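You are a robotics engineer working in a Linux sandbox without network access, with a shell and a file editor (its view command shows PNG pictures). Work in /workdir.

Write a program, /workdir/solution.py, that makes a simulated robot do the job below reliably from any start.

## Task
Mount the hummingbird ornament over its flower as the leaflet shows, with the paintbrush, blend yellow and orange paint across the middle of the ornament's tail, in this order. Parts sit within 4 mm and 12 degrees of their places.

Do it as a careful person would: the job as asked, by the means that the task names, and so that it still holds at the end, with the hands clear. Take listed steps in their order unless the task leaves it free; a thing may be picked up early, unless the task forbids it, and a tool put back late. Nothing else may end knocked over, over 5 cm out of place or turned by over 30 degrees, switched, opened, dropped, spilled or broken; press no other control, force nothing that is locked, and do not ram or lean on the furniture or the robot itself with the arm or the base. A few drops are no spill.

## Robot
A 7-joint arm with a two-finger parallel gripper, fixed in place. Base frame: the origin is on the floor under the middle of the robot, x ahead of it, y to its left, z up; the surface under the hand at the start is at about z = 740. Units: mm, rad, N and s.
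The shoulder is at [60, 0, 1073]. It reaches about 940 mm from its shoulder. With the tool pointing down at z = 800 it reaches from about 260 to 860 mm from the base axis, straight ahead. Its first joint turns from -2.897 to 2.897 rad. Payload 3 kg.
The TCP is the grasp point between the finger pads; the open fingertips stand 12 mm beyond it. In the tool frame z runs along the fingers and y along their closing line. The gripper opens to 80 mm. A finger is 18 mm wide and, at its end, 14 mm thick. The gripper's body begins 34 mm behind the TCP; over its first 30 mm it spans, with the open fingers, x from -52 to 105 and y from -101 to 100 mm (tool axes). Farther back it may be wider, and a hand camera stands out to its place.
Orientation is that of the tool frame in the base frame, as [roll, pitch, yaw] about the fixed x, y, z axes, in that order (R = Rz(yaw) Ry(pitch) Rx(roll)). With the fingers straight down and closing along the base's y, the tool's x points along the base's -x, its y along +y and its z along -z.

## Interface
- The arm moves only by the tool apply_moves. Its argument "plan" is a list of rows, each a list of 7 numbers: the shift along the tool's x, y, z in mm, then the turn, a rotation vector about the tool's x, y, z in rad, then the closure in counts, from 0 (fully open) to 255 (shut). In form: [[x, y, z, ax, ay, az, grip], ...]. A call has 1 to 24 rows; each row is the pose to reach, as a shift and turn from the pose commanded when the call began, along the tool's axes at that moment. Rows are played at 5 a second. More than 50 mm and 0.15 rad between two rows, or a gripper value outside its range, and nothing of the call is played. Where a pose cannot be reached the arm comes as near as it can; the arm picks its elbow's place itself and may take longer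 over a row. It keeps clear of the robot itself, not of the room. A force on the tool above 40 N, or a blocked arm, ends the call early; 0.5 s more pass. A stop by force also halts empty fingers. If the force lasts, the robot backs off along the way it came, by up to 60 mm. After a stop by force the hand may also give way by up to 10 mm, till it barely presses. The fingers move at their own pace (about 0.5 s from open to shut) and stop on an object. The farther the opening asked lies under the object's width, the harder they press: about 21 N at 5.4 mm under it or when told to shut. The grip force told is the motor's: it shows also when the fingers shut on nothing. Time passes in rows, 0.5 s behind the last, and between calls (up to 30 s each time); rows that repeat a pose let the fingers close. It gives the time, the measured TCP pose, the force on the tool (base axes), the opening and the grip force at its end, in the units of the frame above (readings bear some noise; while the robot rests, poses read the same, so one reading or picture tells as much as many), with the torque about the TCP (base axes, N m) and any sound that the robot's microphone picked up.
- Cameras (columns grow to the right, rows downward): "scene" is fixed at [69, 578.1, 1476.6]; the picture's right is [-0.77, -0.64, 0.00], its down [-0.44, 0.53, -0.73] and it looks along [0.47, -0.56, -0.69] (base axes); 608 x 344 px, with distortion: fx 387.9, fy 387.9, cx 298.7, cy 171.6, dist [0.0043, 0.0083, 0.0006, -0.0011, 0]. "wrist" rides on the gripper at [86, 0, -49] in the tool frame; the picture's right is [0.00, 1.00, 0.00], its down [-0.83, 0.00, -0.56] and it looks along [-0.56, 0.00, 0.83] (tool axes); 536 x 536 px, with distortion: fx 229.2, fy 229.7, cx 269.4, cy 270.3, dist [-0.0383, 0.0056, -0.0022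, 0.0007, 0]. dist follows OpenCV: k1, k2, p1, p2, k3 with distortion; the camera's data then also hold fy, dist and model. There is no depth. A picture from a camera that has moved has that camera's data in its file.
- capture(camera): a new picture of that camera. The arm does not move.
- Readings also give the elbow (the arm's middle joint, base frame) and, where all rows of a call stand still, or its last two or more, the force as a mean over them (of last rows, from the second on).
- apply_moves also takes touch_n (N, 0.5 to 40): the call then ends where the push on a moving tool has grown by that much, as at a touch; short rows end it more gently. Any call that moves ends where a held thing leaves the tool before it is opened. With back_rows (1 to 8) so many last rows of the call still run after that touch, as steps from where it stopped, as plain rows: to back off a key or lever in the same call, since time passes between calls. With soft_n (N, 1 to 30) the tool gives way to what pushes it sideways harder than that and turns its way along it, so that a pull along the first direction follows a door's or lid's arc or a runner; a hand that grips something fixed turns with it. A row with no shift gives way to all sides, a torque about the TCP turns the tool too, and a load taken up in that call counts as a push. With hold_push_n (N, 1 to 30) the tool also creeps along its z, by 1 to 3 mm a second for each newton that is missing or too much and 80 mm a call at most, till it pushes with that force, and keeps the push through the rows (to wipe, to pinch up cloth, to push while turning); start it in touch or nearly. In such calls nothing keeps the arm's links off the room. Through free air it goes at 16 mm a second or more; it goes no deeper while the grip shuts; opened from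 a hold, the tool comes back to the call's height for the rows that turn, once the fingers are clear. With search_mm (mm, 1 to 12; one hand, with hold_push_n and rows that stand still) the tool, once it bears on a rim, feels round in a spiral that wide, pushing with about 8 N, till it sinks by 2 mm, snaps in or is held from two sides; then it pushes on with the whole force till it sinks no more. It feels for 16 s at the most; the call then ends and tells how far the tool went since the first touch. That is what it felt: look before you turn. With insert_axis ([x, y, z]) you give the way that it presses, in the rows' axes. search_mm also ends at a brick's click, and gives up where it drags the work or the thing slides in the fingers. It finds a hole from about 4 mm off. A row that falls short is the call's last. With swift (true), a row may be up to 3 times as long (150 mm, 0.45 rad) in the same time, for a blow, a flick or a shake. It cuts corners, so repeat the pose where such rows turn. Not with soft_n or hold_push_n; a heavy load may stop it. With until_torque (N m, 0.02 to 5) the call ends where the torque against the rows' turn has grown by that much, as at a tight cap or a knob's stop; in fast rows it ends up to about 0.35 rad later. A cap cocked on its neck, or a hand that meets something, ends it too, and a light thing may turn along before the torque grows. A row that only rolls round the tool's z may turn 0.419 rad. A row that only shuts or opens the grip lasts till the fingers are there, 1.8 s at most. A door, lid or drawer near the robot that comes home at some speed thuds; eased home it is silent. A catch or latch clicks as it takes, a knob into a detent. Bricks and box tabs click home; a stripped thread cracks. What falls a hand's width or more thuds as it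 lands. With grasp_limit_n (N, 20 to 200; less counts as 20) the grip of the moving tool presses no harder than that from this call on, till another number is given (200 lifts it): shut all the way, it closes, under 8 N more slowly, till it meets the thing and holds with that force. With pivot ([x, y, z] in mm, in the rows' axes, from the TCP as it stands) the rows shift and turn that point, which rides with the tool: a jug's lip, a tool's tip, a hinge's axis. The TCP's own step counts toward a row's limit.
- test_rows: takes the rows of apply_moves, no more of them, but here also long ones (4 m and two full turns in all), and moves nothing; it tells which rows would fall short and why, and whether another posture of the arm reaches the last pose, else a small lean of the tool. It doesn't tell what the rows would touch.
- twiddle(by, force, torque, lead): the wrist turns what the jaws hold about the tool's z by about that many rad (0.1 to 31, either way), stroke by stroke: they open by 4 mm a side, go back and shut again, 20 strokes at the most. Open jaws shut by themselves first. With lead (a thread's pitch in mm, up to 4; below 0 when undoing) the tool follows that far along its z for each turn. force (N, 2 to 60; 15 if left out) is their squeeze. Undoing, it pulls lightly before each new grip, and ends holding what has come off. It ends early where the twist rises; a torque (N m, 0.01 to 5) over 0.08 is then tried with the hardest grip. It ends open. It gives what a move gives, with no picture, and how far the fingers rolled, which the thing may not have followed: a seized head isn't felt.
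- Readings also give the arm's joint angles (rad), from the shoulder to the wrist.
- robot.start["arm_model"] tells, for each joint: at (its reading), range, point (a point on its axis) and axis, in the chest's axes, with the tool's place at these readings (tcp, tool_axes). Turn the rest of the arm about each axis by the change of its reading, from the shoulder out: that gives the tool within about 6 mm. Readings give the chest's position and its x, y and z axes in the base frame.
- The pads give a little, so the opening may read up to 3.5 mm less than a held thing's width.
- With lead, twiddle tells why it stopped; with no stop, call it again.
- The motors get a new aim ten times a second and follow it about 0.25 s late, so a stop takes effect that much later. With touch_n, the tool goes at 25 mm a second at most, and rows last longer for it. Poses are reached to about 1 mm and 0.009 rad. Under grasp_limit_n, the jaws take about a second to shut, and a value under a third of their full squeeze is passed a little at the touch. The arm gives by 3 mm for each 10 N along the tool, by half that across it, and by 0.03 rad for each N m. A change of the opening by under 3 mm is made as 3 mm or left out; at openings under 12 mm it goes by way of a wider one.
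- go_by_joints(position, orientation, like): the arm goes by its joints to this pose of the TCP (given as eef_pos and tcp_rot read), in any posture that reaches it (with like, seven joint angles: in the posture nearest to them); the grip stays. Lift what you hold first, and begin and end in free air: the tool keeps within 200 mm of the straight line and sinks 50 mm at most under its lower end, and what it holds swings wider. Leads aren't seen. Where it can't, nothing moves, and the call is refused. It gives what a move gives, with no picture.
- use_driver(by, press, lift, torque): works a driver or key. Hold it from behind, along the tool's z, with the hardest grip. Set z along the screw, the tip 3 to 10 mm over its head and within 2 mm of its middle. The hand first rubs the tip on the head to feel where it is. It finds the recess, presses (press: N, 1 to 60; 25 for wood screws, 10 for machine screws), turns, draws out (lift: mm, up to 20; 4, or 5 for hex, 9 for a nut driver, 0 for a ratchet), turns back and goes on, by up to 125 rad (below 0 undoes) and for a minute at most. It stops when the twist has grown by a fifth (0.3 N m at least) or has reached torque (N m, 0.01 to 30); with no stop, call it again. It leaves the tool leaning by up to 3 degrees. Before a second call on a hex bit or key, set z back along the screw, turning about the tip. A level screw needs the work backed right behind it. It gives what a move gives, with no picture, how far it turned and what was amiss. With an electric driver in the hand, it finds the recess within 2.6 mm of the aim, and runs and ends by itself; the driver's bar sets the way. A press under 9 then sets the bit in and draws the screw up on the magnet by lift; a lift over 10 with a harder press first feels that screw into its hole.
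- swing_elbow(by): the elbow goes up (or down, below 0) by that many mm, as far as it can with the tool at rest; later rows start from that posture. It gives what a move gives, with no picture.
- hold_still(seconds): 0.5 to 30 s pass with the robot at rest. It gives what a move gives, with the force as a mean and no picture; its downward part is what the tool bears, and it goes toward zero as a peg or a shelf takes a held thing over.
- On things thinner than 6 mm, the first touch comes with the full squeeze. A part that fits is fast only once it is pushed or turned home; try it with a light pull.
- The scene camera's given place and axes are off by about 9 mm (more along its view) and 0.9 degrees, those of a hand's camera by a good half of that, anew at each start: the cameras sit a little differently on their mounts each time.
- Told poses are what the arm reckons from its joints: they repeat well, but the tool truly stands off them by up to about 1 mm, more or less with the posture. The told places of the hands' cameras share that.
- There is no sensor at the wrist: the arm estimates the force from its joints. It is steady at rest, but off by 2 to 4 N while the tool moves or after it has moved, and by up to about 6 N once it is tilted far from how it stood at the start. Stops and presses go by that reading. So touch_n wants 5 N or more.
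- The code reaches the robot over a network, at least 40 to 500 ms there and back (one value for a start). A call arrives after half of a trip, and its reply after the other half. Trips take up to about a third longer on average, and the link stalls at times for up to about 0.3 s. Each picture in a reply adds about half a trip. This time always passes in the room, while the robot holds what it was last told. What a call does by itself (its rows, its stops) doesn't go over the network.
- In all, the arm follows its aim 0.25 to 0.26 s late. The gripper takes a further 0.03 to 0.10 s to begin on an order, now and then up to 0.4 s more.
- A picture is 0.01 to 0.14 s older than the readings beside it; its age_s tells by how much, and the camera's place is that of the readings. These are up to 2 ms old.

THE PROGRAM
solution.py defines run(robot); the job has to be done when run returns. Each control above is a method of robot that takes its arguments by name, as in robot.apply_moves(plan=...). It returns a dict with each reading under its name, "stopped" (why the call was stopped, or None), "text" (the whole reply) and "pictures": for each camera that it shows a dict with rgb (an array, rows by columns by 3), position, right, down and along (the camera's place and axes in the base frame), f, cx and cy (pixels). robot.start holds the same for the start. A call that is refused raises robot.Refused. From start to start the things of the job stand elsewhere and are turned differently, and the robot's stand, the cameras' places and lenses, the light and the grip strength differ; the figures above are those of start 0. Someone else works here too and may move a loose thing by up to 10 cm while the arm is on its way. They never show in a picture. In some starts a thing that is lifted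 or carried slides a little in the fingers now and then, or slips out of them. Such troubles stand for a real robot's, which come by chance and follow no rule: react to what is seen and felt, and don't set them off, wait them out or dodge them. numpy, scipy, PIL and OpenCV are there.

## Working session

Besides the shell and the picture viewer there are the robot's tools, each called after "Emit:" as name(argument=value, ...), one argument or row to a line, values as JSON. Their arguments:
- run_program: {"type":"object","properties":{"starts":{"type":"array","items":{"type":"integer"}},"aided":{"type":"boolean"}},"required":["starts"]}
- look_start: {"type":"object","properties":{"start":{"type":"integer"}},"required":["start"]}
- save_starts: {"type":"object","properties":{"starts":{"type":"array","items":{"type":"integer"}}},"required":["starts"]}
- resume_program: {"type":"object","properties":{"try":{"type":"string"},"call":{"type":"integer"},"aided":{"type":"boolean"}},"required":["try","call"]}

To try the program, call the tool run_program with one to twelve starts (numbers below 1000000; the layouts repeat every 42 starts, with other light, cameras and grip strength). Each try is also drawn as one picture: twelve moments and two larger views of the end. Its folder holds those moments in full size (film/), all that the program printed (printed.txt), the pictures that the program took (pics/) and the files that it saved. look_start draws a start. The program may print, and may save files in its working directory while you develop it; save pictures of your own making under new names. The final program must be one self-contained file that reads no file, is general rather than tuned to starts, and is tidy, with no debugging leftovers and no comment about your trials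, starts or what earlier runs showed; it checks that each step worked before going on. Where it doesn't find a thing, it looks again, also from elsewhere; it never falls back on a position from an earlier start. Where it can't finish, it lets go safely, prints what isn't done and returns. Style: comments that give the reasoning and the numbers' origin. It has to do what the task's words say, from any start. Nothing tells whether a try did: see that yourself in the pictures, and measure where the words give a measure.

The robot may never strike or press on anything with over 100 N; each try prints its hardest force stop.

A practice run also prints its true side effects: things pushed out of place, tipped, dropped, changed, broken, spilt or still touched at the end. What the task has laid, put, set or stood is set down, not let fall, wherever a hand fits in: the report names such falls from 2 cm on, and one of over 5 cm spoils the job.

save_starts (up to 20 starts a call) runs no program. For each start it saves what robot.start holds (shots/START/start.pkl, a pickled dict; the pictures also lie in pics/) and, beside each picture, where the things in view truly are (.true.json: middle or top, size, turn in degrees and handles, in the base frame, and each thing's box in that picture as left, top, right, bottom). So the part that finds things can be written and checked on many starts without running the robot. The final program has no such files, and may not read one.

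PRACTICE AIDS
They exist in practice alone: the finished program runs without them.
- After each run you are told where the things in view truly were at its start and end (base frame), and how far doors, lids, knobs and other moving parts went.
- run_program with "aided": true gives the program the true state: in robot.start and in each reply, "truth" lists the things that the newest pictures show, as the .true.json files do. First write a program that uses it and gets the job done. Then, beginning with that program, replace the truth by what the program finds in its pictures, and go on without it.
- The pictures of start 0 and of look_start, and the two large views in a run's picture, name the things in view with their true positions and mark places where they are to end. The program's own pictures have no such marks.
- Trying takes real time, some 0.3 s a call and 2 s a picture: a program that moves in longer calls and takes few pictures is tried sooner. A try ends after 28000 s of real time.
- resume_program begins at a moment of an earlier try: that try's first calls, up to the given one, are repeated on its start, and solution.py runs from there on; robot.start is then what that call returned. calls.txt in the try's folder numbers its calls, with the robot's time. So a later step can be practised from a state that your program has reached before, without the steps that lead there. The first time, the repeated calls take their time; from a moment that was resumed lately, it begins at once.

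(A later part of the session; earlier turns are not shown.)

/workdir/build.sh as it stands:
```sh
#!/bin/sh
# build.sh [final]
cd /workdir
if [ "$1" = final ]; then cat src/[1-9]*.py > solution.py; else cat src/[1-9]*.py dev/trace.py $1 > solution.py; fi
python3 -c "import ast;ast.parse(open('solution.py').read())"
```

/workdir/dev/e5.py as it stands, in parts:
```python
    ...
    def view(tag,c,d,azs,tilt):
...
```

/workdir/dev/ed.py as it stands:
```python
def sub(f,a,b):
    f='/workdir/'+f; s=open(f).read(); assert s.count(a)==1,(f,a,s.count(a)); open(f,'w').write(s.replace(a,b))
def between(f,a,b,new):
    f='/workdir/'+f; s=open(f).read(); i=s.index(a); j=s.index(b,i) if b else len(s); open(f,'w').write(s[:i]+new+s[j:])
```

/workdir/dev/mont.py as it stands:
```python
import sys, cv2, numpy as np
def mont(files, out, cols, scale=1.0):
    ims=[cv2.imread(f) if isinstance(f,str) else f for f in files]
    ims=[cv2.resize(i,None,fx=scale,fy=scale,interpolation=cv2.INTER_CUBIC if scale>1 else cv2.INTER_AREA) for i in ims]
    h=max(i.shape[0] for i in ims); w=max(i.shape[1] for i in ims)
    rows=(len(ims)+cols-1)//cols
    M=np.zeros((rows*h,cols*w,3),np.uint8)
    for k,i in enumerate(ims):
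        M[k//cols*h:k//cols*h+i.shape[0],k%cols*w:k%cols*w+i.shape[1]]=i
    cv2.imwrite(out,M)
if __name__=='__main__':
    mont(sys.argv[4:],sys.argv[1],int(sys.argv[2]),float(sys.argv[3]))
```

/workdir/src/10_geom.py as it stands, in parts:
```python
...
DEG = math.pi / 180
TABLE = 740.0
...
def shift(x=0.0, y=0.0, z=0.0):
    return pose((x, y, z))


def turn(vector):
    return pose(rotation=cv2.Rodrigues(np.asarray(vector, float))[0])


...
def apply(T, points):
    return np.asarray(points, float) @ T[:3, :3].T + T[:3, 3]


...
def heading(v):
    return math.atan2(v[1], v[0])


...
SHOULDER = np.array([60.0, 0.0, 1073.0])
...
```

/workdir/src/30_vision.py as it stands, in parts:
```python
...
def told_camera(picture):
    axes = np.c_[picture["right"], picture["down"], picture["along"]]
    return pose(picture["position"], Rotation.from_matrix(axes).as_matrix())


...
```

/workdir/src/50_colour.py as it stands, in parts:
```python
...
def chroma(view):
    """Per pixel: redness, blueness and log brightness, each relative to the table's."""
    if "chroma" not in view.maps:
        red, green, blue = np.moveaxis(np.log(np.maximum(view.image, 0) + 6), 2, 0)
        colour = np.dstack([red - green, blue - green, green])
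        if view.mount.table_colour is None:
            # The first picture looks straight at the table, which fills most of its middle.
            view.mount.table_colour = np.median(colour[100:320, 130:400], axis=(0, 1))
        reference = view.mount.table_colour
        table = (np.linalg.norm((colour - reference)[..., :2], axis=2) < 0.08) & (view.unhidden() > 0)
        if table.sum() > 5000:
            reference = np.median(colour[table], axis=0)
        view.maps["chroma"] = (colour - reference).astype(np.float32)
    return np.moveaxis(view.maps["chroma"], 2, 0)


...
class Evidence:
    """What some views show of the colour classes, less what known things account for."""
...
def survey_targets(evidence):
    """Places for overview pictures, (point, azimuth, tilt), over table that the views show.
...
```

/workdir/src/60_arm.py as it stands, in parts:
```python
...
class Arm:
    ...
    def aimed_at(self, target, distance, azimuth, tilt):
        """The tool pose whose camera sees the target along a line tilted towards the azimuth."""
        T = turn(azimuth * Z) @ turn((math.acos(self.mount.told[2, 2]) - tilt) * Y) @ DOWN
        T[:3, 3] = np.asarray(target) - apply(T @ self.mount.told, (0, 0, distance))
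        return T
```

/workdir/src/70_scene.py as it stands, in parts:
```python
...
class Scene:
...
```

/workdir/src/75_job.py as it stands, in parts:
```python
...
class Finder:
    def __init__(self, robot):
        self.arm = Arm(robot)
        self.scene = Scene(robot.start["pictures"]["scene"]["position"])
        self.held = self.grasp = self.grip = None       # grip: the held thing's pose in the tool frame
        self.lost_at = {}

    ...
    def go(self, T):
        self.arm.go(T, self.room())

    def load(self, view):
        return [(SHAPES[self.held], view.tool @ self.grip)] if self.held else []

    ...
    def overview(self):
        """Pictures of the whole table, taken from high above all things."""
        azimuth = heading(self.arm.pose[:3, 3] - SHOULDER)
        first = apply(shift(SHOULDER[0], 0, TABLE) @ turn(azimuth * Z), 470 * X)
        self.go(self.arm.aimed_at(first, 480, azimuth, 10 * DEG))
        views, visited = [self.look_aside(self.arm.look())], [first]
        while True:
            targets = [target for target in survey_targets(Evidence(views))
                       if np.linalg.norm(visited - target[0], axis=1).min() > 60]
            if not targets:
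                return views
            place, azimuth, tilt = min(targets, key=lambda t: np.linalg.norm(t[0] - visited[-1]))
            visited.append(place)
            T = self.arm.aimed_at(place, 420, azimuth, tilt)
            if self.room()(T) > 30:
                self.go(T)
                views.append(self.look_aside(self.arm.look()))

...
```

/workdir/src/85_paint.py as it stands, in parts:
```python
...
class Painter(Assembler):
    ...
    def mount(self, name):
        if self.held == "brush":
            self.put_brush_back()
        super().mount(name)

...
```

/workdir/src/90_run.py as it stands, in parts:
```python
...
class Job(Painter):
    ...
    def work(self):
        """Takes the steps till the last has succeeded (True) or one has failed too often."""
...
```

Emit:
run_program(
  starts=[59,73,66,44],
  aided=true,
)

```text
start 59: the program ran to its end; ended at 745 s after 294 calls; force stops 0; side effects: none; picture: runs/025_start59/film.png
truly, at the start (base frame, mm): slate plinth middle [428.0, -47.0, 750.0], turned 148.0 degrees; oak post middle [626.0, 156.0, 789.0], turned -94.0 degrees; flower stem middle [622.0, 106.0, 778.0], turned -94.0 degrees; clay leaf middle [465.0, 106.0, 746.0], turned 23.0 degrees; clay leaf middle [602.0, 15.0, 746.0], turned -53.0 degrees; clay flower middle [844.0, 327.0, 755.0], turned -5.0 degrees; hummingbird ornament middle [619.0, 282.0, 773.0], turned -99.0 degrees; paintbrush middle [763.0, -316.0, 745.0], turned -128.0 degrees; paint dish middle [593.0, -220.0, 745.0], turned -4.0 degrees; brush rest middle [620.0, -330.0, 750.0], turned 0.0 degrees
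truly, at the end (base frame, mm): slate plinth middle [428.0, -47.0, 750.0], turned 148.0 degrees; oak post middle [455.0, -70.0, 789.0], turned 148.0 degrees; clay leaf middle [388.0, -12.0, 766.0], turned 148.0 degrees; clay leaf middle [417.0, -5.0, 778.0], turned 58.0 degrees; clay flower middle [407.0, -23.0, 815.0], turned 58.0 degrees; hummingbird ornament middle [447.0, -67.0, 849.0], turned 148.0 degrees; paintbrush middle [764.0, -316.0, 745.0], turned -128.0 degrees; paint dish middle [587.0, -219.0, 745.0], turned -4.0 degrees; drying block middle [627.0, 181.0, 749.0], turned -94.0 degrees
0.1, 0.1, 0.9] yaw-30.0 tilt25 z[866.0, 950.0] 
    tints p85 [0.0, 0.0, 0.0, 0.0, 0.0, 0.0, 0.0] nan 0
    grip p86 q0.87 [-0.5, -0.4] 1.9 truth d[-0.2, -0.3, 1.0] yaw-30.0 tilt22 z[870.0, 946.0] 
    tints p86 [1.3, 1.3, 1.4, 1.3, 1.4, 1.4, 0.5] nan 0
  COAT yellow 0 thin 1
  hover #245 brush dir in face [0.85, -0.04, -0.53] strain 0.1 aside [3.0, 15.0, 18.0]
    grip p87 q0.84 [0.1, -0.2] 0.1 truth d[1.1, -0.3, 1.3] yaw-10.0 tilt31 z[758.0, 858.0] 
    grip p88 q0.85 [-0.0, 0.0] 0.1 truth d[0.8, -0.3, 1.2] yaw-10.0 tilt31 z[758.0, 858.0] 
  hover #251 brush dir in face [-0.74, -0.05, -0.67] strain 0.0 aside [-8.0, -13.0, 18.0]
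    grip p89 q0.89 [-0.0, 0.1] -0.1 truth d[0.4, -0.4, 0.6] yaw-30.0 tilt24 z[867.0, 948.0] 
    tints p89 [1.3, 1.3, 1.4, 1.3, 1.4, 1.3, 0.4] nan 0
    grip p90 q0.86 [-0.4, -0.1] 0.9 truth d[-0.0, -0.7, 1.6] yaw-30.0 tilt22 z[869.0, 946.0] 
    tints p90 [1.3, 1.3, 1.4, 1.3, 1.4, 1.3, 1.3] nan 0
  COAT yellow 1 thin 0
PAINT orange # 256
  hover #257 brush dir in face [0.85, -0.04, -0.53] strain 0.0 aside [-3.0, -15.0, 18.0]
    grip p91 q0.81 [0.1, 0.0] 0.4 truth d[1.0, -0.3, 1.2] yaw-10.0 tilt30 z[759.0, 857.0] 
    grip p92 q0.82 [-0.1, 0.3] 0.4 truth d[0.1, -0.2, 0.6] yaw-11.0 tilt30 z[758.0, 857.0] 
  hover #263 brush dir in face [-0.74, -0.05, -0.67] strain 0.0 aside [-8.0, -13.0, 18.0]
    grip p93 q0.87 [0.0, -0.1] -0.1 truth d[0.9, 0.0, 1.6] yaw-31.0 tilt24 z[867.0, 948.0] 
    tints p93 [0.0, 0.0, 0.0, 0.0, 0.0, 0.0, 0.0] nan 0
    grip p94 q0.85 [-0.5, 0.1] 2.6 truth d[0.3, 0.0, 1.1] yaw-31.0 tilt21 z[871.0, 945.0] 
    tints p94 [0.9, 1.0, 0.8, 0.7, 0.9, 0.7, 0.7] nan 0
  COAT orange 0 thin 0
  PUT DOWN brush #274 [763.04, -316.22, 750.11] [-2.1, -1.0, -127.8]
    grip p95 q0.84 [0.1, 0.0] 0.5 truth d[-0.3, 0.1, 0.9] yaw-129.0 tilt3 z[769.0, 789.0] 
found brush p97 [763.0, -316.0, 744.0] tilt 2 truth d[-0.7, 0.2, -0.7] yaw-128.0 tilt2 z[737.0, 752.0]
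    sight bird p98 0.87 [-0.43, 0.22, -0.75] [0.3, -0.7, -0.4] truth d[-0.5, 0.9, 0.2] yaw148.0 tilt0 z[816.0, 883.0]
    sight flower p99 0.91 [0.09, -0.15, -0.31] [0.4, -0.5, 0.2] truth d[-0.9, 0.6, 0.1] yaw58.0 tilt1 z[800.0, 830.0]
    sight upper leaf p100 0.83 [-0.39, 0.26, -2.01] [0.5, -1.0, 1.6] truth d[-1.5, -0.9, -0.1] yaw58.0 tilt5 z[769.0, 787.0]
    sight lower leaf p101 0.99 [-0.41, 0.03, -1.23] [0.1, 0.5, 0.9] truth d[0.1, -0.6, -0.9] yaw148.0 tilt0 z[760.0, 773.0]
TAILPIC 102
The ornament is mounted and its tail painted.
pictures 104 real 1024 robot 744.8

start 73: the program ran to its end; ended at 44 s after 30 calls; force stops 0; side effects: none; picture: runs/025_start73/film.png
truly, at the start (base frame, mm): slate plinth middle [598.0, 162.0, 750.0], turned 14.0 degrees; oak post middle [760.0, 217.0, 789.0], turned -89.0 degrees; flower stem middle [761.0, 167.0, 778.0], turned -89.0 degrees; clay leaf middle [546.0, -17.0, 746.0], turned 167.0 degrees; clay leaf middle [783.0, 51.0, 746.0], turned 44.0 degrees; clay flower middle [854.0, 367.0, 755.0], turned -28.0 degrees; hummingbird ornament middle [753.0, 350.0, 773.0], turned 1.0 degrees; paintbrush middle [568.0, -146.0, 745.0], turned -116.0 degrees
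truly, at the end (base frame, mm): slate plinth middle [598.0, 162.0, 750.0], turned 14.0 degrees; oak post middle [760.0, 217.0, 789.0], turned -89.0 degrees; flower stem middle [761.0, 167.0, 778.0], turned -89.0 degrees; clay leaf middle [546.0, -17.0, 746.0], turned 167.0 degrees; clay leaf middle [783.0, 51.0, 746.0], turned 44.0 degrees; clay flower middle [854.0, 367.0, 755.0], turned -28.0 degrees; hummingbird ornament middle [753.0, 350.0, 773.0], turned 1.0 degrees; paintbrush middle [568.0, -146.0, 745.0], turned -116.0 degrees
  overview p 0
Could not find the things: the leaflet is not to be seen.
  overview p 1
Could not find the things: the leaflet is not to be seen.
  overview p 2
Could not find the things: the leaflet is not to be seen.
  overview p 3
Could not find the things: the leaflet is not to be seen.
  overview p 4
Could not find the things: the leaflet is not to be seen.
  overview p 5
Could not find the things: the leaflet is not to be seen.
  overview p 6
Could not find the things: the leaflet is not to be seen.
  overview p 7
Could not find the things: the leaflet is not to be seen.
  overview p 8
Could not find the things: the leaflet is not to be seen.
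  overview p 9
Could not find the things: the leaflet is not to be seen.
CRASH Traceback (most recent call last):
  File "solution.py", line 2374, in _attempt
    try: step()
         ~~~~^^
  File "solution.py", line 2340, in g
    r=f(self,*a,**k)
  File "solution.py", line 2267, in stand_clear
    self.look_at(self.scene.middle("plinth"), 380, 20)
                 ~~~~~~~~~~~~~~~~~^^^^^^^^^^
  File "solution.py", line 1211, in middle
    return apply(self.poses[name], SHAPES[name].middle)
                 ~~~~~~~~~~^^^^^^
KeyError: 'plinth'

Not done: find the things; mount the post; mount the stem; mount the lower leaf; mount the upper leaf; mount the flower; mount the bird; paint the tail yellow; paint the tail orange; check the ornament
pictures 10 real 66 robot 43.4

start 66: the program ran to its end; ended at 251 s after 161 calls; force stops 0; side effects: none; picture: runs/025_start66/film.png
truly, at the start (base frame, mm): slate plinth middle [409.0, 685.0, 750.0], turned 90.0 degrees; oak post middle [236.0, 735.0, 789.0], turned 11.0 degrees; flower stem middle [286.0, 744.0, 778.0], turned 11.0 degrees; clay leaf middle [151.0, 558.0, 746.0], turned -89.0 degrees; clay leaf middle [276.0, 519.0, 746.0], turned -11.0 degrees; clay flower middle [367.0, 513.0, 755.0], turned -161.0 degrees; hummingbird ornament middle [126.0, 760.0, 763.0], turned -160.0 degrees; paintbrush middle [607.0, 523.0, 751.0], turned 107.0 degrees; paint dish middle [612.0, 559.0, 745.0], turned 123.0 degrees
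truly, at the end (base frame, mm): slate plinth middle [409.0, 685.0, 750.0], turned 90.0 degrees; oak post middle [236.0, 735.0, 789.0], turned 11.0 degrees; flower stem middle [286.0, 744.0, 778.0], turned 11.0 degrees; clay leaf middle [151.0, 558.0, 746.0], turned -89.0 degrees; clay leaf middle [276.0, 519.0, 746.0], turned -11.0 degrees; clay flower middle [367.0, 513.0, 755.0], turned -161.0 degrees; hummingbird ornament middle [126.0, 760.0, 763.0], turned -160.0 degrees; paintbrush middle [607.0, 523.0, 751.0], turned 107.0 degrees
  overview p 0
Could not find the things: the leaflet is not to be seen.
  overview p 8
Could not find the things: the leaflet is not to be seen.
  overview p 15
Could not find the things: the leaflet is not to be seen.
  overview p 21
Could not find the things: the leaflet is not to be seen.
  overview p 28
Could not find the things: the leaflet is not to be seen.
  overview p 35
Could not find the things: the leaflet is not to be seen.
  overview p 43
Could not find the things: the leaflet is not to be seen.
  overview p 51
Could not find the things: the leaflet is not to be seen.
  overview p 59
Could not find the things: the leaflet is not to be seen.
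  overview p 67
Could not find the things: the leaflet is not to be seen.
CRASH Traceback (most recent call last):
  File "solution.py", line 2374, in _attempt
    try: step()
         ~~~~^^
  File "solution.py", line 2340, in g
    r=f(self,*a,**k)
  File "solution.py", line 2267, in stand_clear
    self.look_at(self.scene.middle("plinth"), 380, 20)
                 ~~~~~~~~~~~~~~~~~^^^^^^^^^^
  File "solution.py", line 1211, in middle
    return apply(self.poses[name], SHAPES[name].middle)
                 ~~~~~~~~~~^^^^^^
KeyError: 'plinth'

Not done: find the things; mount the post; mount the stem; mount the lower leaf; mount the upper leaf; mount the flower; mount the bird; paint the tail yellow; paint the tail orange; check the ornament
pictures 75 real 384 robot 250.7

start 44: the program ran to its end; ended at 712 s after 316 calls; force stops 0; side effects: none; picture: runs/025_start44/film.png
truly, at the start (base frame, mm): slate plinth middle [519.0, 230.0, 750.0], turned 19.0 degrees; oak post middle [640.0, 395.0, 789.0], turned -90.0 degrees; flower stem middle [640.0, 345.0, 778.0], turned -90.0 degrees; clay leaf middle [545.0, 355.0, 746.0], turned -73.0 degrees; clay leaf middle [463.0, 393.0, 746.0], turned -136.0 degrees; clay flower middle [676.0, 252.0, 755.0], turned -122.0 degrees; hummingbird ornament middle [779.0, 468.0, 758.0], turned 154.0 degrees; paintbrush middle [502.0, -34.0, 753.0], turned 93.0 degrees; drying block middle [640.0, 420.0, 749.0], turned -90.0 degrees
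truly, at the end (base frame, mm): slate plinth middle [519.0, 230.0, 750.0], turned 19.0 degrees; oak post middle [485.0, 223.0, 789.0], turned -71.0 degrees; clay leaf middle [559.0, 211.0, 778.0], turned -71.0 degrees; clay leaf middle [572.0, 239.0, 766.0], turned 19.0 degrees; clay flower middle [553.0, 229.0, 815.0], turned 109.0 degrees; hummingbird ornament middle [491.0, 227.0, 849.0], turned 19.0 degrees; paintbrush middle [503.0, -33.0, 753.0], turned 93.0 degrees; paint dish middle [507.0, 17.0, 745.0], turned -28.0 degrees; drying block middle [640.0, 420.0, 749.0], turned -90.0 degrees; leaflet middle [848.0, 154.0, 873.0], turned -94.0 degrees
0.8, 1.3] 3.4 truth d[0.6, 0.8, -0.3] yaw-161.0 tilt22 z[870.0, 948.0] 
    tints p95 [1.3, 1.3, 1.3, 1.3, 1.3, 1.1, 1.4] nan 2
  COAT yellow 0 thin 0
PAINT orange # 263
  hover #265 brush dir in face [0.75, 0.18, -0.64] strain 0.0 aside [2.0, -17.0, 18.0]
    grip p96 q0.97 [-0.0, -0.0] -0.0 truth d[-0.7, 0.2, 0.3] yaw-20.0 tilt41 z[756.0, 881.0] 
    grip p97 q0.97 [-0.1, -0.2] 1.8 truth d[0.1, 0.3, 0.7] yaw-20.0 tilt39 z[758.0, 878.0] 
  hover #271 brush dir in face [0.78, -0.0, -0.62] strain 0.0 aside [10.0, 20.0, 18.0]
    grip p98 q0.94 [-0.0, -0.1] 0.0 truth d[0.8, 0.0, 0.5] yaw20.0 tilt57 z[866.0, 1022.0] 
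    tints p98 [0.0, 0.0, 0.0, 0.0, 0.0, 0.0, 0.0] nan 0
    grip p99 q0.91 [-0.0, -0.0] 0.6 truth d[0.3, 0.5, 0.5] yaw20.0 tilt56 z[867.0, 1021.0] 
    tints p99 [1.1, 1.2, 0.9, 0.9, 0.8, 0.6, 0.7] nan 1
  COAT orange 0 thin 1
  hover #283 brush dir in face [0.75, 0.18, -0.64] strain 0.0 aside [10.0, -20.0, 18.0]
    grip p100 q0.96 [-0.0, 0.1] 0.1 truth d[0.1, 0.2, 0.4] yaw-20.0 tilt40 z[756.0, 880.0] 
    grip p101 q0.95 [-0.2, -0.1] 2.1 truth d[0.5, 0.2, 0.8] yaw-20.0 tilt38 z[759.0, 877.0] 
  hover #289 brush dir in face [0.78, -0.0, -0.62] strain 0.0 aside [10.0, 20.0, 18.0]
    grip p102 q0.88 [-0.0, 0.0] 0.1 truth d[1.0, -0.1, 1.2] yaw20.0 tilt56 z[867.0, 1022.0] 
    tints p102 [1.0, 1.2, 0.8, 0.9, 0.8, 0.5, 0.6] nan 0
    grip p103 q0.89 [-0.0, -0.0] 0.0 truth d[0.6, 0.7, 0.8] yaw20.0 tilt56 z[867.0, 1021.0] 
    tints p103 [1.2, 1.3, 0.8, 1.3, 1.0, 1.0, 1.1] nan 0
  COAT orange 1 thin 0
  PUT DOWN brush #296 [502.43, -32.89, 752.7] [-6.9, 6.6, 92.6]
    grip p104 q0.81 [-0.0, 0.2] 0.0 truth d[0.2, -0.1, 0.4] yaw93.0 tilt9 z[763.0, 801.0] 
    #301 18 {'touch_n': 5.5} -> z763.9 gap7.7 F[-1.8, 0.7, 0.7] stopped in row 18: the force on the tool changed by as much as was ask
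found brush p106 [503.0, -32.0, 752.0] tilt 8 truth d[-0.0, 1.4, -1.4] yaw93.0 tilt7 z[737.0, 768.0]
    sight bird p107 0.93 [0.06, -0.19, -0.8] [0.2, -1.1, 0.2] truth d[1.2, 0.5, 0.1] yaw19.0 tilt0 z[816.0, 882.0]
    sight flower p108 0.94 [-0.28, -0.71, -0.45] [3.3, -0.1, -0.1] truth d[0.4, 1.6, -0.2] yaw109.0 tilt3 z[799.0, 831.0]
    sight upper leaf p109 0.94 [0.18, 0.6, -1.65] [-1.1, 1.5, -0.8] truth d[0.2, 2.6, -0.8] yaw-71.0 tilt8 z[767.0, 788.0]
    sight lower leaf p110 0.91 [0.45, -0.37, 0.69] [0.6, -0.7, -1.5] truth d[-0.8, -0.3, 1.3] yaw19.0 tilt0 z[760.0, 773.0]
TAILPIC 111
The ornament is mounted and its tail painted.
pictures 113 real 1040 robot 711.4
```

```bash
cd /workdir && sed -n 75,212p src/50_colour.py; cat > dev/m1.py <<'EOF'
import sys,pickle,cv2,numpy as np
ims=[]
for spec in sys.argv[2:]:
    run,ks=spec.split(':'); L=pickle.load(open(f'/workdir/runs/{run}/log.pkl','rb'))
    for k in ks.split(','):
        im=cv2.resize(np.ascontiguousarray(L[int(k)]['pic']['rgb'][::-1,::-1,::-1]),(300,300),interpolation=cv2.INTER_AREA); cv2.putText(im,f'{run[9:]}:{k}',(3,14),0,0.5,(0,0,255)); ims.append(im)
c=int(sys.argv[1])
while len(ims)%c: ims.append(0*ims[0])
cv2.imwrite('/workdir/dev/a.png',np.vstack([np.hstack(ims[i:i+c]) for i in range(0,len(ims),c)]))
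EOF
python3 dev/m1.py 4 025_start73:0 025_start66:0,1,2,3,4,5,6,7 025_start44:0 025_start59:0
```

```text
            taken = cv2.dilate(taken, np.ones((5, 5), np.uint8))
            self.maps[view, name] = colour_map(view, name) * (1 - np.float32(0.7) * taken)
        return self.maps[view, name]

    def at(self, name, points, views=None):
        """The mean fit to a colour class at these points; near views are sharper and count more."""
        total, weight = 0.0, 1e-3
        for view in self.views if views is None else views:
            pixels = view.project(points)
            share = sample(view.unhidden(), pixels) * (
                400 / np.linalg.norm(points - view.camera[:3, 3], axis=-1)) ** 3
            total, weight = total + share * sample(self.of(view, name), pixels), weight + share
        return total / weight

    def best_views(self, point, radius, count=4):
        """The views that show most of the surroundings of a point, and show them largest."""
        around = point + rings((0, 0.4 * radius), (0, radius), sides=6)
        worth = [sample(view.unhidden(), view.project(around)).mean() ** 2
                 / np.linalg.norm(point - view.camera[:3, 3]) for view in self.views]
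        return [self.views[k] for k in np.argsort(worth)[::-1][:count] if worth[k] > 0]

    def agreement(self, shape, poses, views=None):
        """For each pose, how well the shape's patches fit their colours; 1 at best."""
        poses = np.asarray(poses)
        total = sum(weight * self.at(name, points @ np.swapaxes(poses[..., :3, :3], -1, -2)
                                     + poses[..., None, :3, 3], views).mean(-1)
                    for name, points, weight in shape.patches)
        return total / sum(max(patch[2], 0) for patch in shape.patches)


# ---------------------------------------------------------------------------------------------
# Searching for things. Blobs of a thing's colour give places, a set of turns gives poses at
# each place, random steps improve the best of those, and the edges settle the rest.
# ---------------------------------------------------------------------------------------------

RANDOM = np.random.default_rng(0)
FLAT = np.array([1, 1, 0, 0, 0, 1.0])       # the freedoms of a thing that slides on the table
FREE = np.ones(6)
YAWS = np.array([turn(k * 10 * DEG * Z) for k in range(36)])


def blobs(evidence, shape, centre, reach, height, allowed, count):
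    """The places within reach of a centre where most of the shape's main colour is seen."""
    cell = 4.0 if shape.radius < 150 else 12.0
    axis = np.arange(-reach, reach + 1, cell)
    points = grid(centre[0] + axis, centre[1] + axis, height)
    inside = allowed(points) & (np.linalg.norm(points[:, :2] - centre[:2], axis=1) <= reach)
    seen = np.zeros(len(points), np.float32)
    seen[inside] = evidence.at(shape.colour, points[inside]) ** 2
    seen = cv2.GaussianBlur(seen.reshape(len(axis), -1), (0, 0), 0.35 * shape.radius / cell).ravel() * inside
    places = []
    while len(places) < count and seen.max() > 0.02:
        places.append(points[seen.argmax()])
        seen[np.linalg.norm(points - places[-1], axis=1) < 0.6 * shape.radius] = 0
    return places


def improve(score, poses, middle, spread, axes=np.eye(3)):
    """Lets each pose climb to a better score by random steps of shrinking size.

    spread is the first step's size along and about the axes, which pass through middle."""
    poses = np.array(poses)
    best, rows = score(poses), np.arange(len(poses))
    for scale in np.geomspace(1, 0.08, 10):
        steps = RANDOM.normal(size=(len(poses), 40, 6)) * spread * scale
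        turns = Rotation.from_rotvec(steps[..., 3:].reshape(-1, 3) @ axes.T).as_matrix()
        tried = np.repeat(poses[:, None], 40, 1)
        centres = tried[..., :3, :3] @ middle + tried[..., :3, 3] + steps[..., :3] @ axes.T
        tried[..., :3, :3] = turns.reshape(len(poses), 40, 3, 3) @ tried[..., :3, :3]
        tried[..., :3, 3] = centres - tried[..., :3, :3] @ middle
        scores = score(tried)
        winner = scores.argmax(1)
        better = scores[rows, winner] > best
        poses[better], best[better] = tried[rows, winner][better], scores[rows, winner][better]
    return poses, best


def settle(evidence, shape, T, freedom, views=None, reaches=(5, 4, 3, 2, 2)):
    """Fits a pose to the edges. Returns it with its quality: the mean of the colours' agreement
    and the edges' support."""
    views = evidence.best_views(apply(T, shape.middle), shape.radius) if views is None else views
    T, support = fit(views, shape, T, freedom * (4, 4, 4, 0.1, 0.1, 0.1), pose(apply(T, shape.middle)),
                     evidence.known, reaches)
    return T, (support + float(evidence.agreement(shape, T, views))) / 2


def search(evidence, shape, places, stance=None, freedom=FREE):
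    """The best pose at one of the places and its quality. stance is a pose whose tilt and height
    the search begins with; without one the thing may lie any way."""
    middle, found = shape.patches[0][1].mean(0), []
    kept, placed = (20, FREE) if stance is None else (4, FLAT)
    for place in places:
        views = evidence.best_views(place, shape.radius)
        if not views:
            continue
        poses = ALL_TURNS.copy() if stance is None else YAWS @ stance
        poses[:, :3, 3] += (place - poses[:, :3, :3] @ middle - poses[:, :3, 3]) * placed[:3]

        def score(poses):
            return evidence.agreement(shape, poses, views)

        starts = []
        for k in np.argsort(-score(poses)):
            if all(np.trace(poses[k, :3, :3].T @ T[:3, :3]) < 1 + 2 * math.cos(0.5) for T in starts):
                starts.append(poses[k])
                if len(starts) == kept:
                    break
        spread = freedom * np.repeat([0.15 * shape.radius, 0.15], 3)
        found += [(value, T, views) for T, value in zip(*improve(score, starts, middle, spread))]
    found.sort(key=lambda option: -option[0])
    settled = [settle(evidence, shape, T, freedom, views) for value, T, views in found[:kept + 2]
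               if value > 0.8 * found[0][0]]
    return max(settled, key=lambda option: option[1], default=(None, 0.0))


def survey_targets(evidence):
    """Places for overview pictures, (point, azimuth, tilt), over table that the views show.

    There has to be table to either side of the hand too, as a wall may stand at its edge."""
    patch = grid(range(-150, 51, 20), range(-30, 31, 20), 0)
    targets = []
    for radius, tilt, azimuths in [(450, 10 * DEG, range(-90, 91, 30)), (760, 25 * DEG, range(-100, 101, 20))]:
        for azimuth in np.array(azimuths) * DEG:
            place = shift(SHOULDER[0], 0, TABLE) @ turn(azimuth * Z) @ shift(radius)
            if all(evidence.at("table", apply(place, patch + side * Y)).mean() > 0.25 for side in (-130, 130)):
                targets.append((place[:3, 3], azimuth, tilt))
    return targets


def table_outline(evidence):
    """The corners of the table top: the convex hull of the largest stretch of its colour."""
    axis = np.arange(-1300, 1301, 10.0)
    points = grid(axis, axis, TABLE)
    mask = (evidence.at("table", points) > 0.7).reshape(len(axis), -1).astype(np.uint8)
    mask = cv2.morphologyEx(mask, cv2.MORPH_OPEN, np.ones((3, 3), np.uint8))
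    _, labels, stats, _ = cv2.connectedComponentsWithStats(mask)
    top = points[labels.ravel() == 1 + stats[1:, cv2.CC_STAT_AREA].argmax(), :2]
    return ConvexHull(top)
```

View /workdir/dev/a.png

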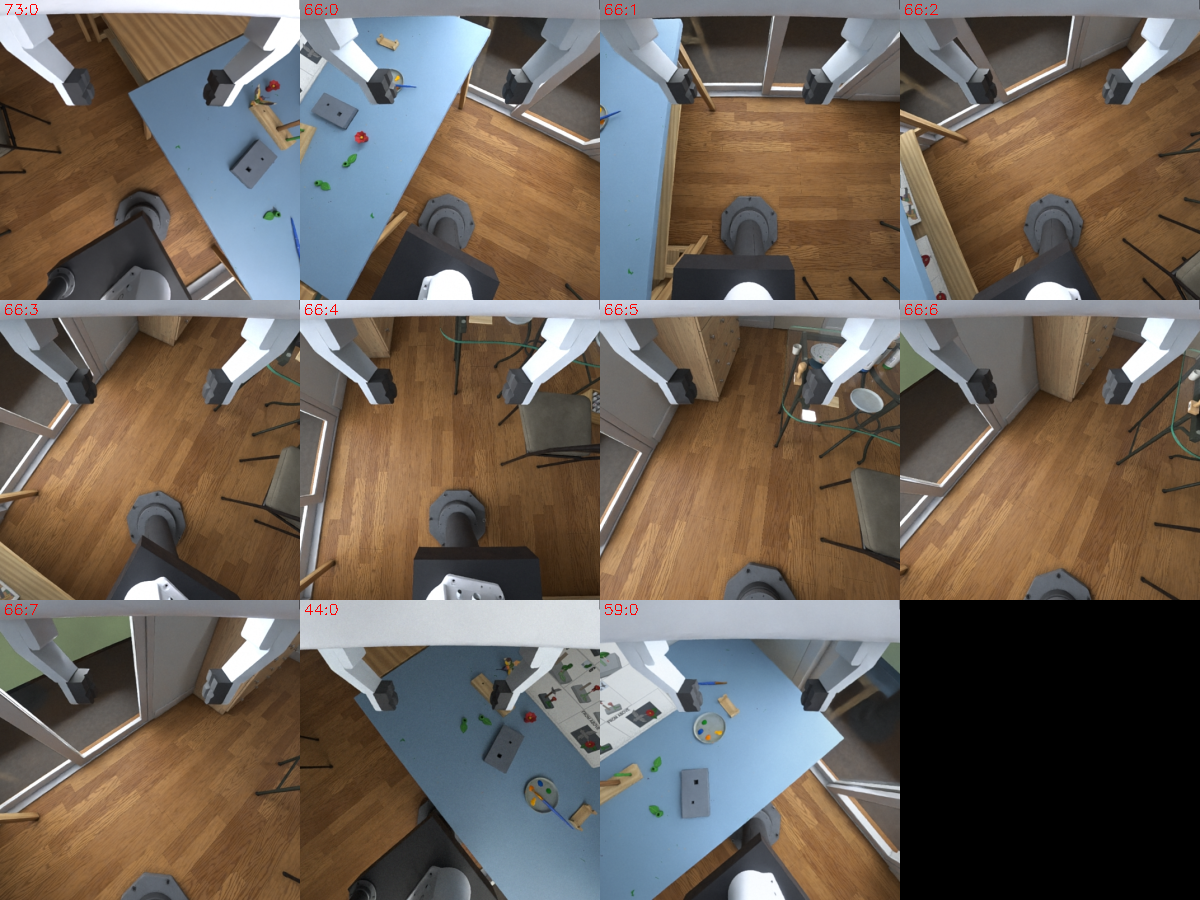

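Emit:
save_starts(
  starts=[66,73,85,95,108,122,123,150,207,333,1011,2047,5003,7777,9024,12345,20038,54321,99999,500001],
)

```text
shots/66: start.pkl, pics/000_scene.true.json, pics/000_wrist.true.json
shots/73: start.pkl, pics/000_scene.true.json, pics/000_wrist.true.json
shots/85: start.pkl, pics/000_scene.true.json, pics/000_wrist.true.json
shots/95: start.pkl, pics/000_scene.true.json, pics/000_wrist.true.json
shots/108: start.pkl, pics/000_scene.true.json, pics/000_wrist.true.json
shots/122: start.pkl, pics/000_scene.true.json, pics/000_wrist.true.json
shots/123: start.pkl, pics/000_scene.true.json, pics/000_wrist.true.json
shots/150: start.pkl, pics/000_scene.true.json, pics/000_wrist.true.json
shots/207: start.pkl, pics/000_scene.true.json, pics/000_wrist.true.json
shots/333: start.pkl, pics/000_scene.true.json, pics/000_wrist.true.json
shots/1011: start.pkl, pics/000_scene.true.json, pics/000_wrist.true.json
shots/2047: start.pkl, pics/000_scene.true.json, pics/000_wrist.true.json
shots/5003: start.pkl, pics/000_scene.true.json, pics/000_wrist.true.json
shots/7777: start.pkl, pics/000_scene.true.json, pics/000_wrist.true.json
shots/9024: start.pkl, pics/000_scene.true.json, pics/000_wrist.true.json
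shots/12345: start.pkl, pics/000_scene.true.json, pics/000_wrist.true.json
shots/20038: start.pkl, pics/000_scene.true.json, pics/000_wrist.true.json
shots/54321: start.pkl, pics/000_scene.true.json, pics/000_wrist.true.json
shots/99999: start.pkl, pics/000_scene.true.json, pics/000_wrist.true.json
shots/500001: start.pkl, pics/000_scene.true.json, pics/000_wrist.true.json
```

```bash
cd /workdir && cat > dev/s9.py <<'EOF'
__name__='x'
exec(open('/workdir/dev/ld.py').read())
import os
for i in sorted(map(int,os.listdir('shots'))):
    s=pickle.load(open(f'shots/{i}/start.pkl','rb')); p=s['pictures']['scene']
    o,d=np.array(p['position']),np.array(p['along']); aim=o+d*(TABLE-o[2])/d[2]
    th=json.load(open(f'shots/{i}/pics/000_scene.true.json')); th=th if isinstance(th,list) else th['things']
    c=np.mean([t['centre'] for t in th],0)
    im=np.asarray(s['pictures']['wrist']['rgb']).astype(np.float32); r,g,b=np.moveaxis(np.log(cv2.GaussianBlur(im,(0,0),1)+6),2,0)
    bl=(b-r)>0.2; fing=np.median((b-r)[500:530,200:330])
    print(i,i%42,'hand',np.round(s['eef_pos']).astype(int).tolist(),'az',round(heading(np.array(s['eef_pos'])-SHOULDER)/DEG),'aim',round(heading(aim-SHOULDER)/DEG),round(np.linalg.norm((aim-SHOULDER)[:2])),'things',round(heading(c-SHOULDER)/DEG),f'blue {bl.mean():.2f} med {np.median((b-r)[bl]):.2f} p10 {np.percentile((b-r)[bl],10):.2f} body {fing:.2f}')
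EOF
python3 dev/s9.py
```

```text
0 0 hand [446, -191, 1061] az -26 aim -2 511 things 7 blue 0.56 med 0.40 p10 0.33 body 0.04
1 1 hand [372, 413, 1008] az 53 aim 50 609 things 45 blue 0.58 med 0.35 p10 0.25 body 0.03
2 2 hand [512, -160, 1084] az -19 aim 11 571 things 24 blue 0.42 med 0.35 p10 0.29 body 0.04
3 3 hand [456, -254, 1061] az -33 aim -4 480 things 7 blue 0.48 med 0.28 p10 0.23 body 0.02
4 4 hand [544, 47, 997] az 6 aim 15 620 things 17 blue 0.51 med 0.28 p10 0.22 body -0.00
5 5 hand [330, 451, 1027] az 59 aim 23 518 things 16 blue 0.41 med 0.35 p10 0.27 body 0.05
6 6 hand [388, 136, 1080] az 23 aim 1 546 things 20 blue 0.46 med 0.30 p10 0.23 body -0.02
7 7 hand [479, 77, 999] az 10 aim 12 601 things 17 blue 0.62 med 0.35 p10 0.28 body 0.06
8 8 hand [400, -101, 1001] az -17 aim 1 474 things 9 blue 0.56 med 0.37 p10 0.28 body 0.04
9 9 hand [444, -86, 994] az -13 aim -4 634 things 5 blue 0.53 med 0.33 p10 0.26 body 0.00
10 10 hand [503, -21, 1036] az -3 aim 14 493 things 16 blue 0.58 med 0.41 p10 0.33 body 0.09
11 11 hand [388, 389, 1090] az 50 aim 65 813 things 72 blue 0.39 med 0.43 p10 0.27 body 0.12
12 12 hand [465, -138, 982] az -19 aim 11 579 things 17 blue 0.60 med 0.39 p10 0.32 body 0.08
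13 13 hand [452, 81, 995] az 12 aim 3 624 things 14 blue 0.64 med 0.43 p10 0.34 body 0.05
14 14 hand [547, -29, 1016] az -3 aim 15 503 things 22 blue 0.57 med 0.42 p10 0.33 body 0.00
15 15 hand [487, 59, 1071] az 8 aim 22 484 things 21 blue 0.55 med 0.34 p10 0.28 body 0.04
16 16 hand [551, -11, 1034] az -1 aim 1 597 things 9 blue 0.58 med 0.30 p10 0.23 body 0.00
17 17 hand [420, 254, 984] az 35 aim 9 594 things 9 blue 0.61 med 0.35 p10 0.28 body 0.06
18 18 hand [483, 21, 1033] az 3 aim -1 520 things 17 blue 0.59 med 0.37 p10 0.30 body 0.07
19 19 hand [519, -40, 1052] az -5 aim 5 514 things 20 blue 0.53 med 0.31 p10 0.24 body 0.01
20 20 hand [463, 52, 1078] az 7 aim 18 502 things 17 blue 0.66 med 0.46 p10 0.29 body 0.14
21 21 hand [478, 185, 1000] az 24 aim 11 528 things 16 blue 0.64 med 0.38 p10 0.30 body -0.00
22 22 hand [436, 212, 1019] az 29 aim 6 473 things 17 blue 0.60 med 0.33 p10 0.26 body 0.04
23 23 hand [244, 385, 998] az 64 aim 19 538 things 17 blue 0.36 med 0.44 p10 0.35 body 0.08
24 24 hand [56, 484, 1043] az 90 aim 72 716 things 70 blue 0.49 med 0.38 p10 0.28 body -0.03
25 25 hand [431, 58, 1014] az 9 aim 3 499 things 14 blue 0.60 med 0.32 p10 0.26 body 0.01
26 26 hand [529, -36, 1075] az -4 aim 15 426 things 16 blue 0.51 med 0.37 p10 0.31 body 0.06
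27 27 hand [200, 345, 982] az 68 aim 5 673 things 24 blue 0.24 med 0.33 p10 0.28 body -0.02
28 28 hand [455, 29, 1018] az 4 aim 10 513 things 10 blue 0.59 med 0.39 p10 0.31 body 0.09
29 29 hand [374, 417, 1047] az 53 aim 35 588 things 29 blue 0.48 med 0.37 p10 0.29 body 0.06
30 30 hand [400, 224, 1032] az 33 aim 30 679 things 23 blue 0.57 med 0.38 p10 0.31 body 0.07
31 31 hand [537, -61, 1057] az -7 aim -5 642 things 7 blue 0.63 med 0.42 p10 0.34 body 0.12
32 32 hand [376, 310, 1027] az 44 aim 34 676 things 24 blue 0.45 med 0.41 p10 0.32 body 0.09
33 33 hand [406, -264, 986] az -37 aim 5 643 things 10 blue 0.48 med 0.33 p10 0.26 body 0.06
34 34 hand [325, 404, 1002] az 57 aim 39 585 things 30 blue 0.51 med 0.39 p10 0.31 body 0.06
35 35 hand [487, -83, 1051] az -11 aim -5 460 things -1 blue 0.57 med 0.32 p10 0.25 body 0.03
36 36 hand [403, -242, 1037] az -35 aim 2 522 things 11 blue 0.56 med 0.37 p10 0.31 body 0.04
37 37 hand [479, 79, 1086] az 11 aim 7 509 things 15 blue 0.54 med 0.32 p10 0.25 body 0.03
38 38 hand [457, 70, 1060] az 10 aim 34 758 things 46 blue 0.53 med 0.45 p10 0.22 body 0.24
39 39 hand [2, 529, 1071] az 96 aim 79 638 things 77 blue 0.53 med 0.41 p10 0.28 body 0.09
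40 40 hand [428, -174, 1085] az -25 aim 10 632 things 10 blue 0.41 med 0.37 p10 0.30 body 0.06
41 41 hand [375, -174, 1024] az -29 aim -7 706 things 6 blue 0.48 med 0.31 p10 0.25 body 0.02
42 0 hand [438, 210, 1051] az 29 aim 18 408 things 16 blue 0.54 med 0.29 p10 0.23 body -0.04
43 1 hand [388, 404, 1064] az 51 aim 48 612 things 45 blue 0.51 med 0.32 p10 0.23 body 0.06
66 24 hand [509, 226, 1016] az 27 aim 70 650 things 66 blue 0.28 med 0.42 p10 0.35 body 0.08
73 31 hand [328, 454, 1070] az 59 aim 16 624 things 13 blue 0.25 med 0.38 p10 0.31 body 0.06
85 1 hand [361, 428, 1021] az 55 aim 49 603 things 45 blue 0.61 med 0.39 p10 0.28 body 0.15
95 11 hand [-42, 424, 1046] az 103 aim 82 630 things 72 blue 0.48 med 0.48 p10 0.22 body 0.07
108 24 hand [448, 171, 987] az 24 aim 68 814 things 69 blue 0.24 med 0.37 p10 0.32 body -0.02
122 38 hand [474, 164, 1019] az 22 aim 37 680 things 44 blue 0.57 med 0.43 p10 0.22 body 0.20
123 39 hand [-156, 459, 1031] az 115 aim 82 664 things 76 blue 0.41 med 0.36 p10 0.26 body -0.09
150 24 hand [183, 380, 996] az 72 aim 70 724 things 70 blue 0.40 med 0.36 p10 0.27 body 0.01
207 39 hand [106, 548, 1038] az 85 aim 81 662 things 77 blue 0.46 med 0.33 p10 0.25 body 0.00
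333 39 hand [177, 399, 1032] az 74 aim 79 696 things 77 blue 0.38 med 0.34 p10 0.25 body 0.04
1011 3 hand [373, 417, 1006] az 53 aim 17 563 things 16 blue 0.52 med 0.46 p10 0.38 body 0.10
2047 31 hand [476, -59, 1067] az -8 aim -7 693 things 13 blue 0.49 med 0.36 p10 0.29 body 0.07
5003 5 hand [416, 249, 980] az 35 aim 25 512 things 16 blue 0.63 med 0.41 p10 0.32 body 0.10
7777 7 hand [374, 345, 1072] az 48 aim 24 798 things 25 blue 0.44 med 0.33 p10 0.25 body 0.00
9024 36 hand [494, 164, 1017] az 21 aim 20 510 things 14 blue 0.57 med 0.40 p10 0.31 body 0.10
12345 39 hand [396, 280, 1045] az 40 aim 65 747 things 73 blue 0.35 med 0.40 p10 0.33 body 0.12
20038 4 hand [392, 124, 1054] az 21 aim 6 697 things 20 blue 0.52 med 0.35 p10 0.27 body 0.04
54321 15 hand [446, -88, 991] az -13 aim 18 484 things 20 blue 0.63 med 0.40 p10 0.24 body 0.00
99999 39 hand [241, 439, 1008] az 68 aim 75 754 things 75 blue 0.44 med 0.33 p10 0.24 body 0.03
500001 33 hand [402, -94, 1076] az -15 aim 1 711 things 14 blue 0.46 med 0.38 p10 0.28 body 0.11
```

```bash
cd /workdir && cat > /tmp/e4.py <<'EOF'
exec(open('/workdir/dev/ed.py').read())
f='src/50_colour.py'
between(f,'            # The first picture looks straight','        reference = view.mount','''            # The first picture is aimed at the table, which is the bluest large thing in it.
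            middle = colour[100:320, 130:400]
            blueness = middle[..., 1] - middle[..., 0]
            view.mount.table_colour = np.median(middle[blueness > np.percentile(blueness, 85) - 0.2], axis=0)
''')
sub(f,'def survey_targets(evidence):','def survey_targets(evidence, offset):')
sub(f,'for azimuth in np.array(azimuths) * DEG:','for azimuth in np.array(azimuths) * DEG + offset:')
f='src/75_job.py'
sub(f,'''        self.scene = Scene(robot.start["pictures"]["scene"]["position"])
''','''        fixed = told_camera(robot.start["pictures"]["scene"])
        self.scene = Scene(fixed[:3, 3])
        # The hand may start beside the table, but the fixed camera is aimed at the work.
        self.work_azimuth = heading(apply(fixed, (TABLE - fixed[2, 3]) / fixed[2, 2] * Z) - SHOULDER)
        self.survey_offsets = itertools.cycle(np.array([0, 10, -5, 5, -10]) * DEG)
''')
between(f,'        """Pictures of the whole table','        views, visited','''        """Pictures of the whole table from high above all things, each time from other places."""
        offset = next(self.survey_offsets)
        azimuth = self.work_azimuth + offset
        first = apply(shift(SHOULDER[0], 0, TABLE) @ turn(azimuth * Z), 470 * X)
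        self.go(self.arm.aimed_at(first, 480, azimuth, 10 * DEG))
''')
sub(f,'survey_targets(Evidence(views))','survey_targets(Evidence(views), offset)')
EOF
python3 /tmp/e4.py && ./build.sh && python3 dev/q3.py 025_start59,025_start44 7 2>&1 | tail -3; for s in 59 44; do grep -v "^    #\|^    sight\|^    grip" runs/025_start$s/printed.txt | cut -c1-150 | sed -n '1,/^PAINT/p'; done
```

```text
rt44 103 hue [55, 52, 60, 53, 59, 54, 52] Y [31, 25, 38, 25, 40, 21, 15] O [97, 101, 96, 97, 97, 88, 81]
rt44 111 hue [62, 57, 63, 55, 58, 57, 58] Y [57, 48, 49, 42, 41, 33, 31] O [95, 102, 90, 107, 97, 97, 92]
rt44 111 hue [62, 57, 63, 55, 58, 57, 58] Y [57, 48, 49, 42, 41, 33, 31] O [95, 102, 90, 107, 97, 97, 92]
  overview p 0
bearings 14 cam [2.78, 2.9, -1.69] [-0.4, -0.1, 0.4] missing []
found post p15 [625.0, 156.0, 789.0] tilt 0 truth d[-0.8, 0.2, 0.0] yaw-94.0 tilt0 z[744.0, 834.0]
  take post #33 at [0.0, 0.0, 68.0] z [0.17, 0.0, -0.98] y [0.0, -1.0, 0.0]
  insert post #40 [(0.1, 0)]
    try #48 [0.0, 0.0] IN
    home at -0.9 F3.1
found stem p23 [622.0, 106.0, 778.0] tilt 0 truth d[-0.5, 0.1, 0.0] yaw-94.0 tilt0 z[744.0, 812.0]
  take stem #56 at [0.0, 0.0, 46.0] z [0.0, -0.5, -0.87] y [-1.0, 0.0, 0.0]
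  insert stem #63 [(np.float64(0.3), 0)]
    try #70 [0.0, 0.0] IN
    home at -0.9 F2.1
found lower leaf p31 [464.0, 106.0, 746.0] tilt 0 truth d[-1.1, -0.5, 0.5] yaw23.0 tilt0 z[740.0, 753.0]
  take lower leaf #78 at [0.0, -5.5, 18.5] z [0.0, 0.5, -0.87] y [1.0, 0.0, 0.0]
  insert lower leaf #85 [(np.float64(0.3), 0)]
    try #92 [0.0, 0.0] IN
    home at -0.1 F2.3
found upper leaf p39 [601.0, 17.0, 746.0] tilt 0 truth d[-0.7, 1.7, 0.5] yaw-53.0 tilt0 z[740.0, 753.0]
  take upper leaf #101 at [4.7, 0.0, 16.2] z [-0.5, 0.0, -0.87] y [0.0, 1.0, 0.0]
  insert upper leaf #108 [(np.float64(0.2), 0)]
    try #115 [0.0, 0.0] IN
    home at 0.3 F1.3
found flower p47 [843.0, 328.0, 755.0] tilt 0 truth d[-0.6, 0.5, 0.4] yaw-5.0 tilt0 z[740.0, 770.0]
  take flower #124 at [-6.4, 2.6, 32.8] z [0.71, -0.29, -0.64] y [-0.38, -0.92, 0.0]
  PUT DOWN flower #131 [425.0, -350.0, 740.0] [0.0, 0.0, 30.0]
found flower p52 [425.0, -350.0, 756.0] tilt 0 truth d[-0.7, -0.4, 0.5] yaw30.0 tilt0 z[740.0, 770.0]
  take flower #143 at [0.0, 0.0, 27.0] z [0.13, 0.32, -0.94] y [-0.92, 0.38, 0.0]
  insert flower #150 [(0.2, 0), (0.1, 0)]
    try #157 [0.0, 0.0] IN
    home at 0.2 F2.8
found bird p60 [618.0, 281.0, 773.0] tilt 1 truth d[-0.9, -0.7, 0.4] yaw-99.0 tilt0 z[740.0, 806.0]
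  take bird #165 at [4.0, -23.0, 48.5] z [0.34, 0.71, -0.62] y [0.0, 0.66, 0.75]
  PUT DOWN bird #173 [372.25, -389.33, 742.65] [-37.3, 36.4, -12.8]
found bird p65 [401.0, -375.0, 757.0] tilt 51 truth d[1.0, -0.6, -0.9] yaw-26.0 tilt51 z[685.0, 830.0]
  take bird #184 at [4.0, -23.0, 48.5] z [-0.17, 0.74, -0.65] y [0.0, 0.66, 0.75]
  insert bird #191 [(0.4, 0)]
    try #198 [0.0, 0.0] IN
    home at -0.8 F2.9
PAINT yellow # 202
  overview p 0
bearings 14 cam [-3.78, 1.32, -9.09] [0.1, -0.1, 0.2] missing []
found post p15 [640.0, 396.0, 789.0] tilt 0 truth d[0.3, 0.5, 0.0] yaw-90.0 tilt0 z[744.0, 834.0]
  take post #32 at [0.0, 0.0, 68.0] z [0.0, -0.17, -0.98] y [1.0, 0.0, 0.0]
  insert post #39 [(0.0, 0)]
    try #48 [0.0, 0.0] IN
    home at 0.5 F1.5
found stem p24 [640.0, 346.0, 778.0] tilt 0 truth d[-0.1, 0.6, 0.0] yaw-90.0 tilt0 z[744.0, 812.0]
  take stem #57 at [0.0, 0.0, 46.0] z [0.0, -0.17, -0.98] y [1.0, 0.0, 0.0]
  insert stem #64 [(0.0, 0)]
    try #72 [0.0, 0.0] rim -0.7
    try #79 [0.0, 0.0] rim -0.6
    try #82 [-0.8, -0.3] rim -1.9
    try #85 [0.8, 0.3] rim -0.4
    try #87 [0.3, -0.8] IN
    home at -0.2 F3.2
found lower leaf p38 [464.0, 394.0, 746.0] tilt 0 truth d[0.9, 0.8, 0.5] yaw-136.0 tilt0 z[740.0, 753.0]
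  take lower leaf #96 at [0.0, -5.5, 18.5] z [0.0, 0.5, -0.87] y [1.0, 0.0, 0.0]
    WATCH moved lower leaf 67
Could not mount the lower leaf: the lower leaf is not where it was.
found lower leaf p41 [493.0, 336.0, 746.0] tilt 0 truth d[0.7, 1.5, 0.5] yaw-143.0 tilt0 z[740.0, 753.0]
  take lower leaf #104 at [0.0, 0.0, 13.5] z [0.0, 0.0, -1.0] y [0.0, -1.0, 0.0]
  insert lower leaf #111 [(np.float64(0.8), 9)]
    try #119 [0.0, 0.0] IN
    home at 8.6 F2.1
found upper leaf p49 [545.0, 356.0, 746.0] tilt 0 truth d[0.1, 1.0, 0.5] yaw-73.0 tilt0 z[740.0, 753.0]
  take upper leaf #128 at [0.0, 1.6, 18.4] z [0.0, -0.17, -0.98] y [1.0, 0.0, 0.0]
  insert upper leaf #136 [(0.0, 0)]
    try #143 [0.0, 0.0] IN
    home at 0.4 F3.2
found flower p57 [677.0, 253.0, 755.0] tilt 0 truth d[0.5, 0.6, 0.4] yaw-122.0 tilt0 z[740.0, 770.0]
  take flower #152 at [0.0, 0.0, 27.0] z [-0.07, 0.16, -0.98] y [-0.92, -0.38, 0.0]
  insert flower #160 [(0.0, 0), (0.0, 0)]
    try #169 [0.0, 0.0] IN
    home at 1.0 F1.9
found bird p65 [779.0, 469.0, 758.0] tilt 51 truth d[-0.1, 1.2, -0.5] yaw154.0 tilt51 z[685.0, 830.0]
  take bird #178 at [4.0, -23.0, 48.5] z [-0.17, 0.74, -0.65] y [0.0, 0.66, 0.75]
  PUT DOWN bird #185 [347.25, 410.67, 742.65] [-37.3, 36.4, -12.8]
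found bird p70 [375.0, 425.0, 758.0] tilt 50 truth d[1.0, -0.3, 0.1] yaw-26.0 tilt51 z[685.0, 830.0]
  take bird #195 at [4.0, -23.0, 48.5] z [0.64, 0.58, -0.51] y [-0.0, -0.66, -0.75]
  insert bird #202 [(0.9, 0)]
    try #214 [0.0, 0.0] IN
    home at -1.5 F2.4
PAINT yellow # 218
```

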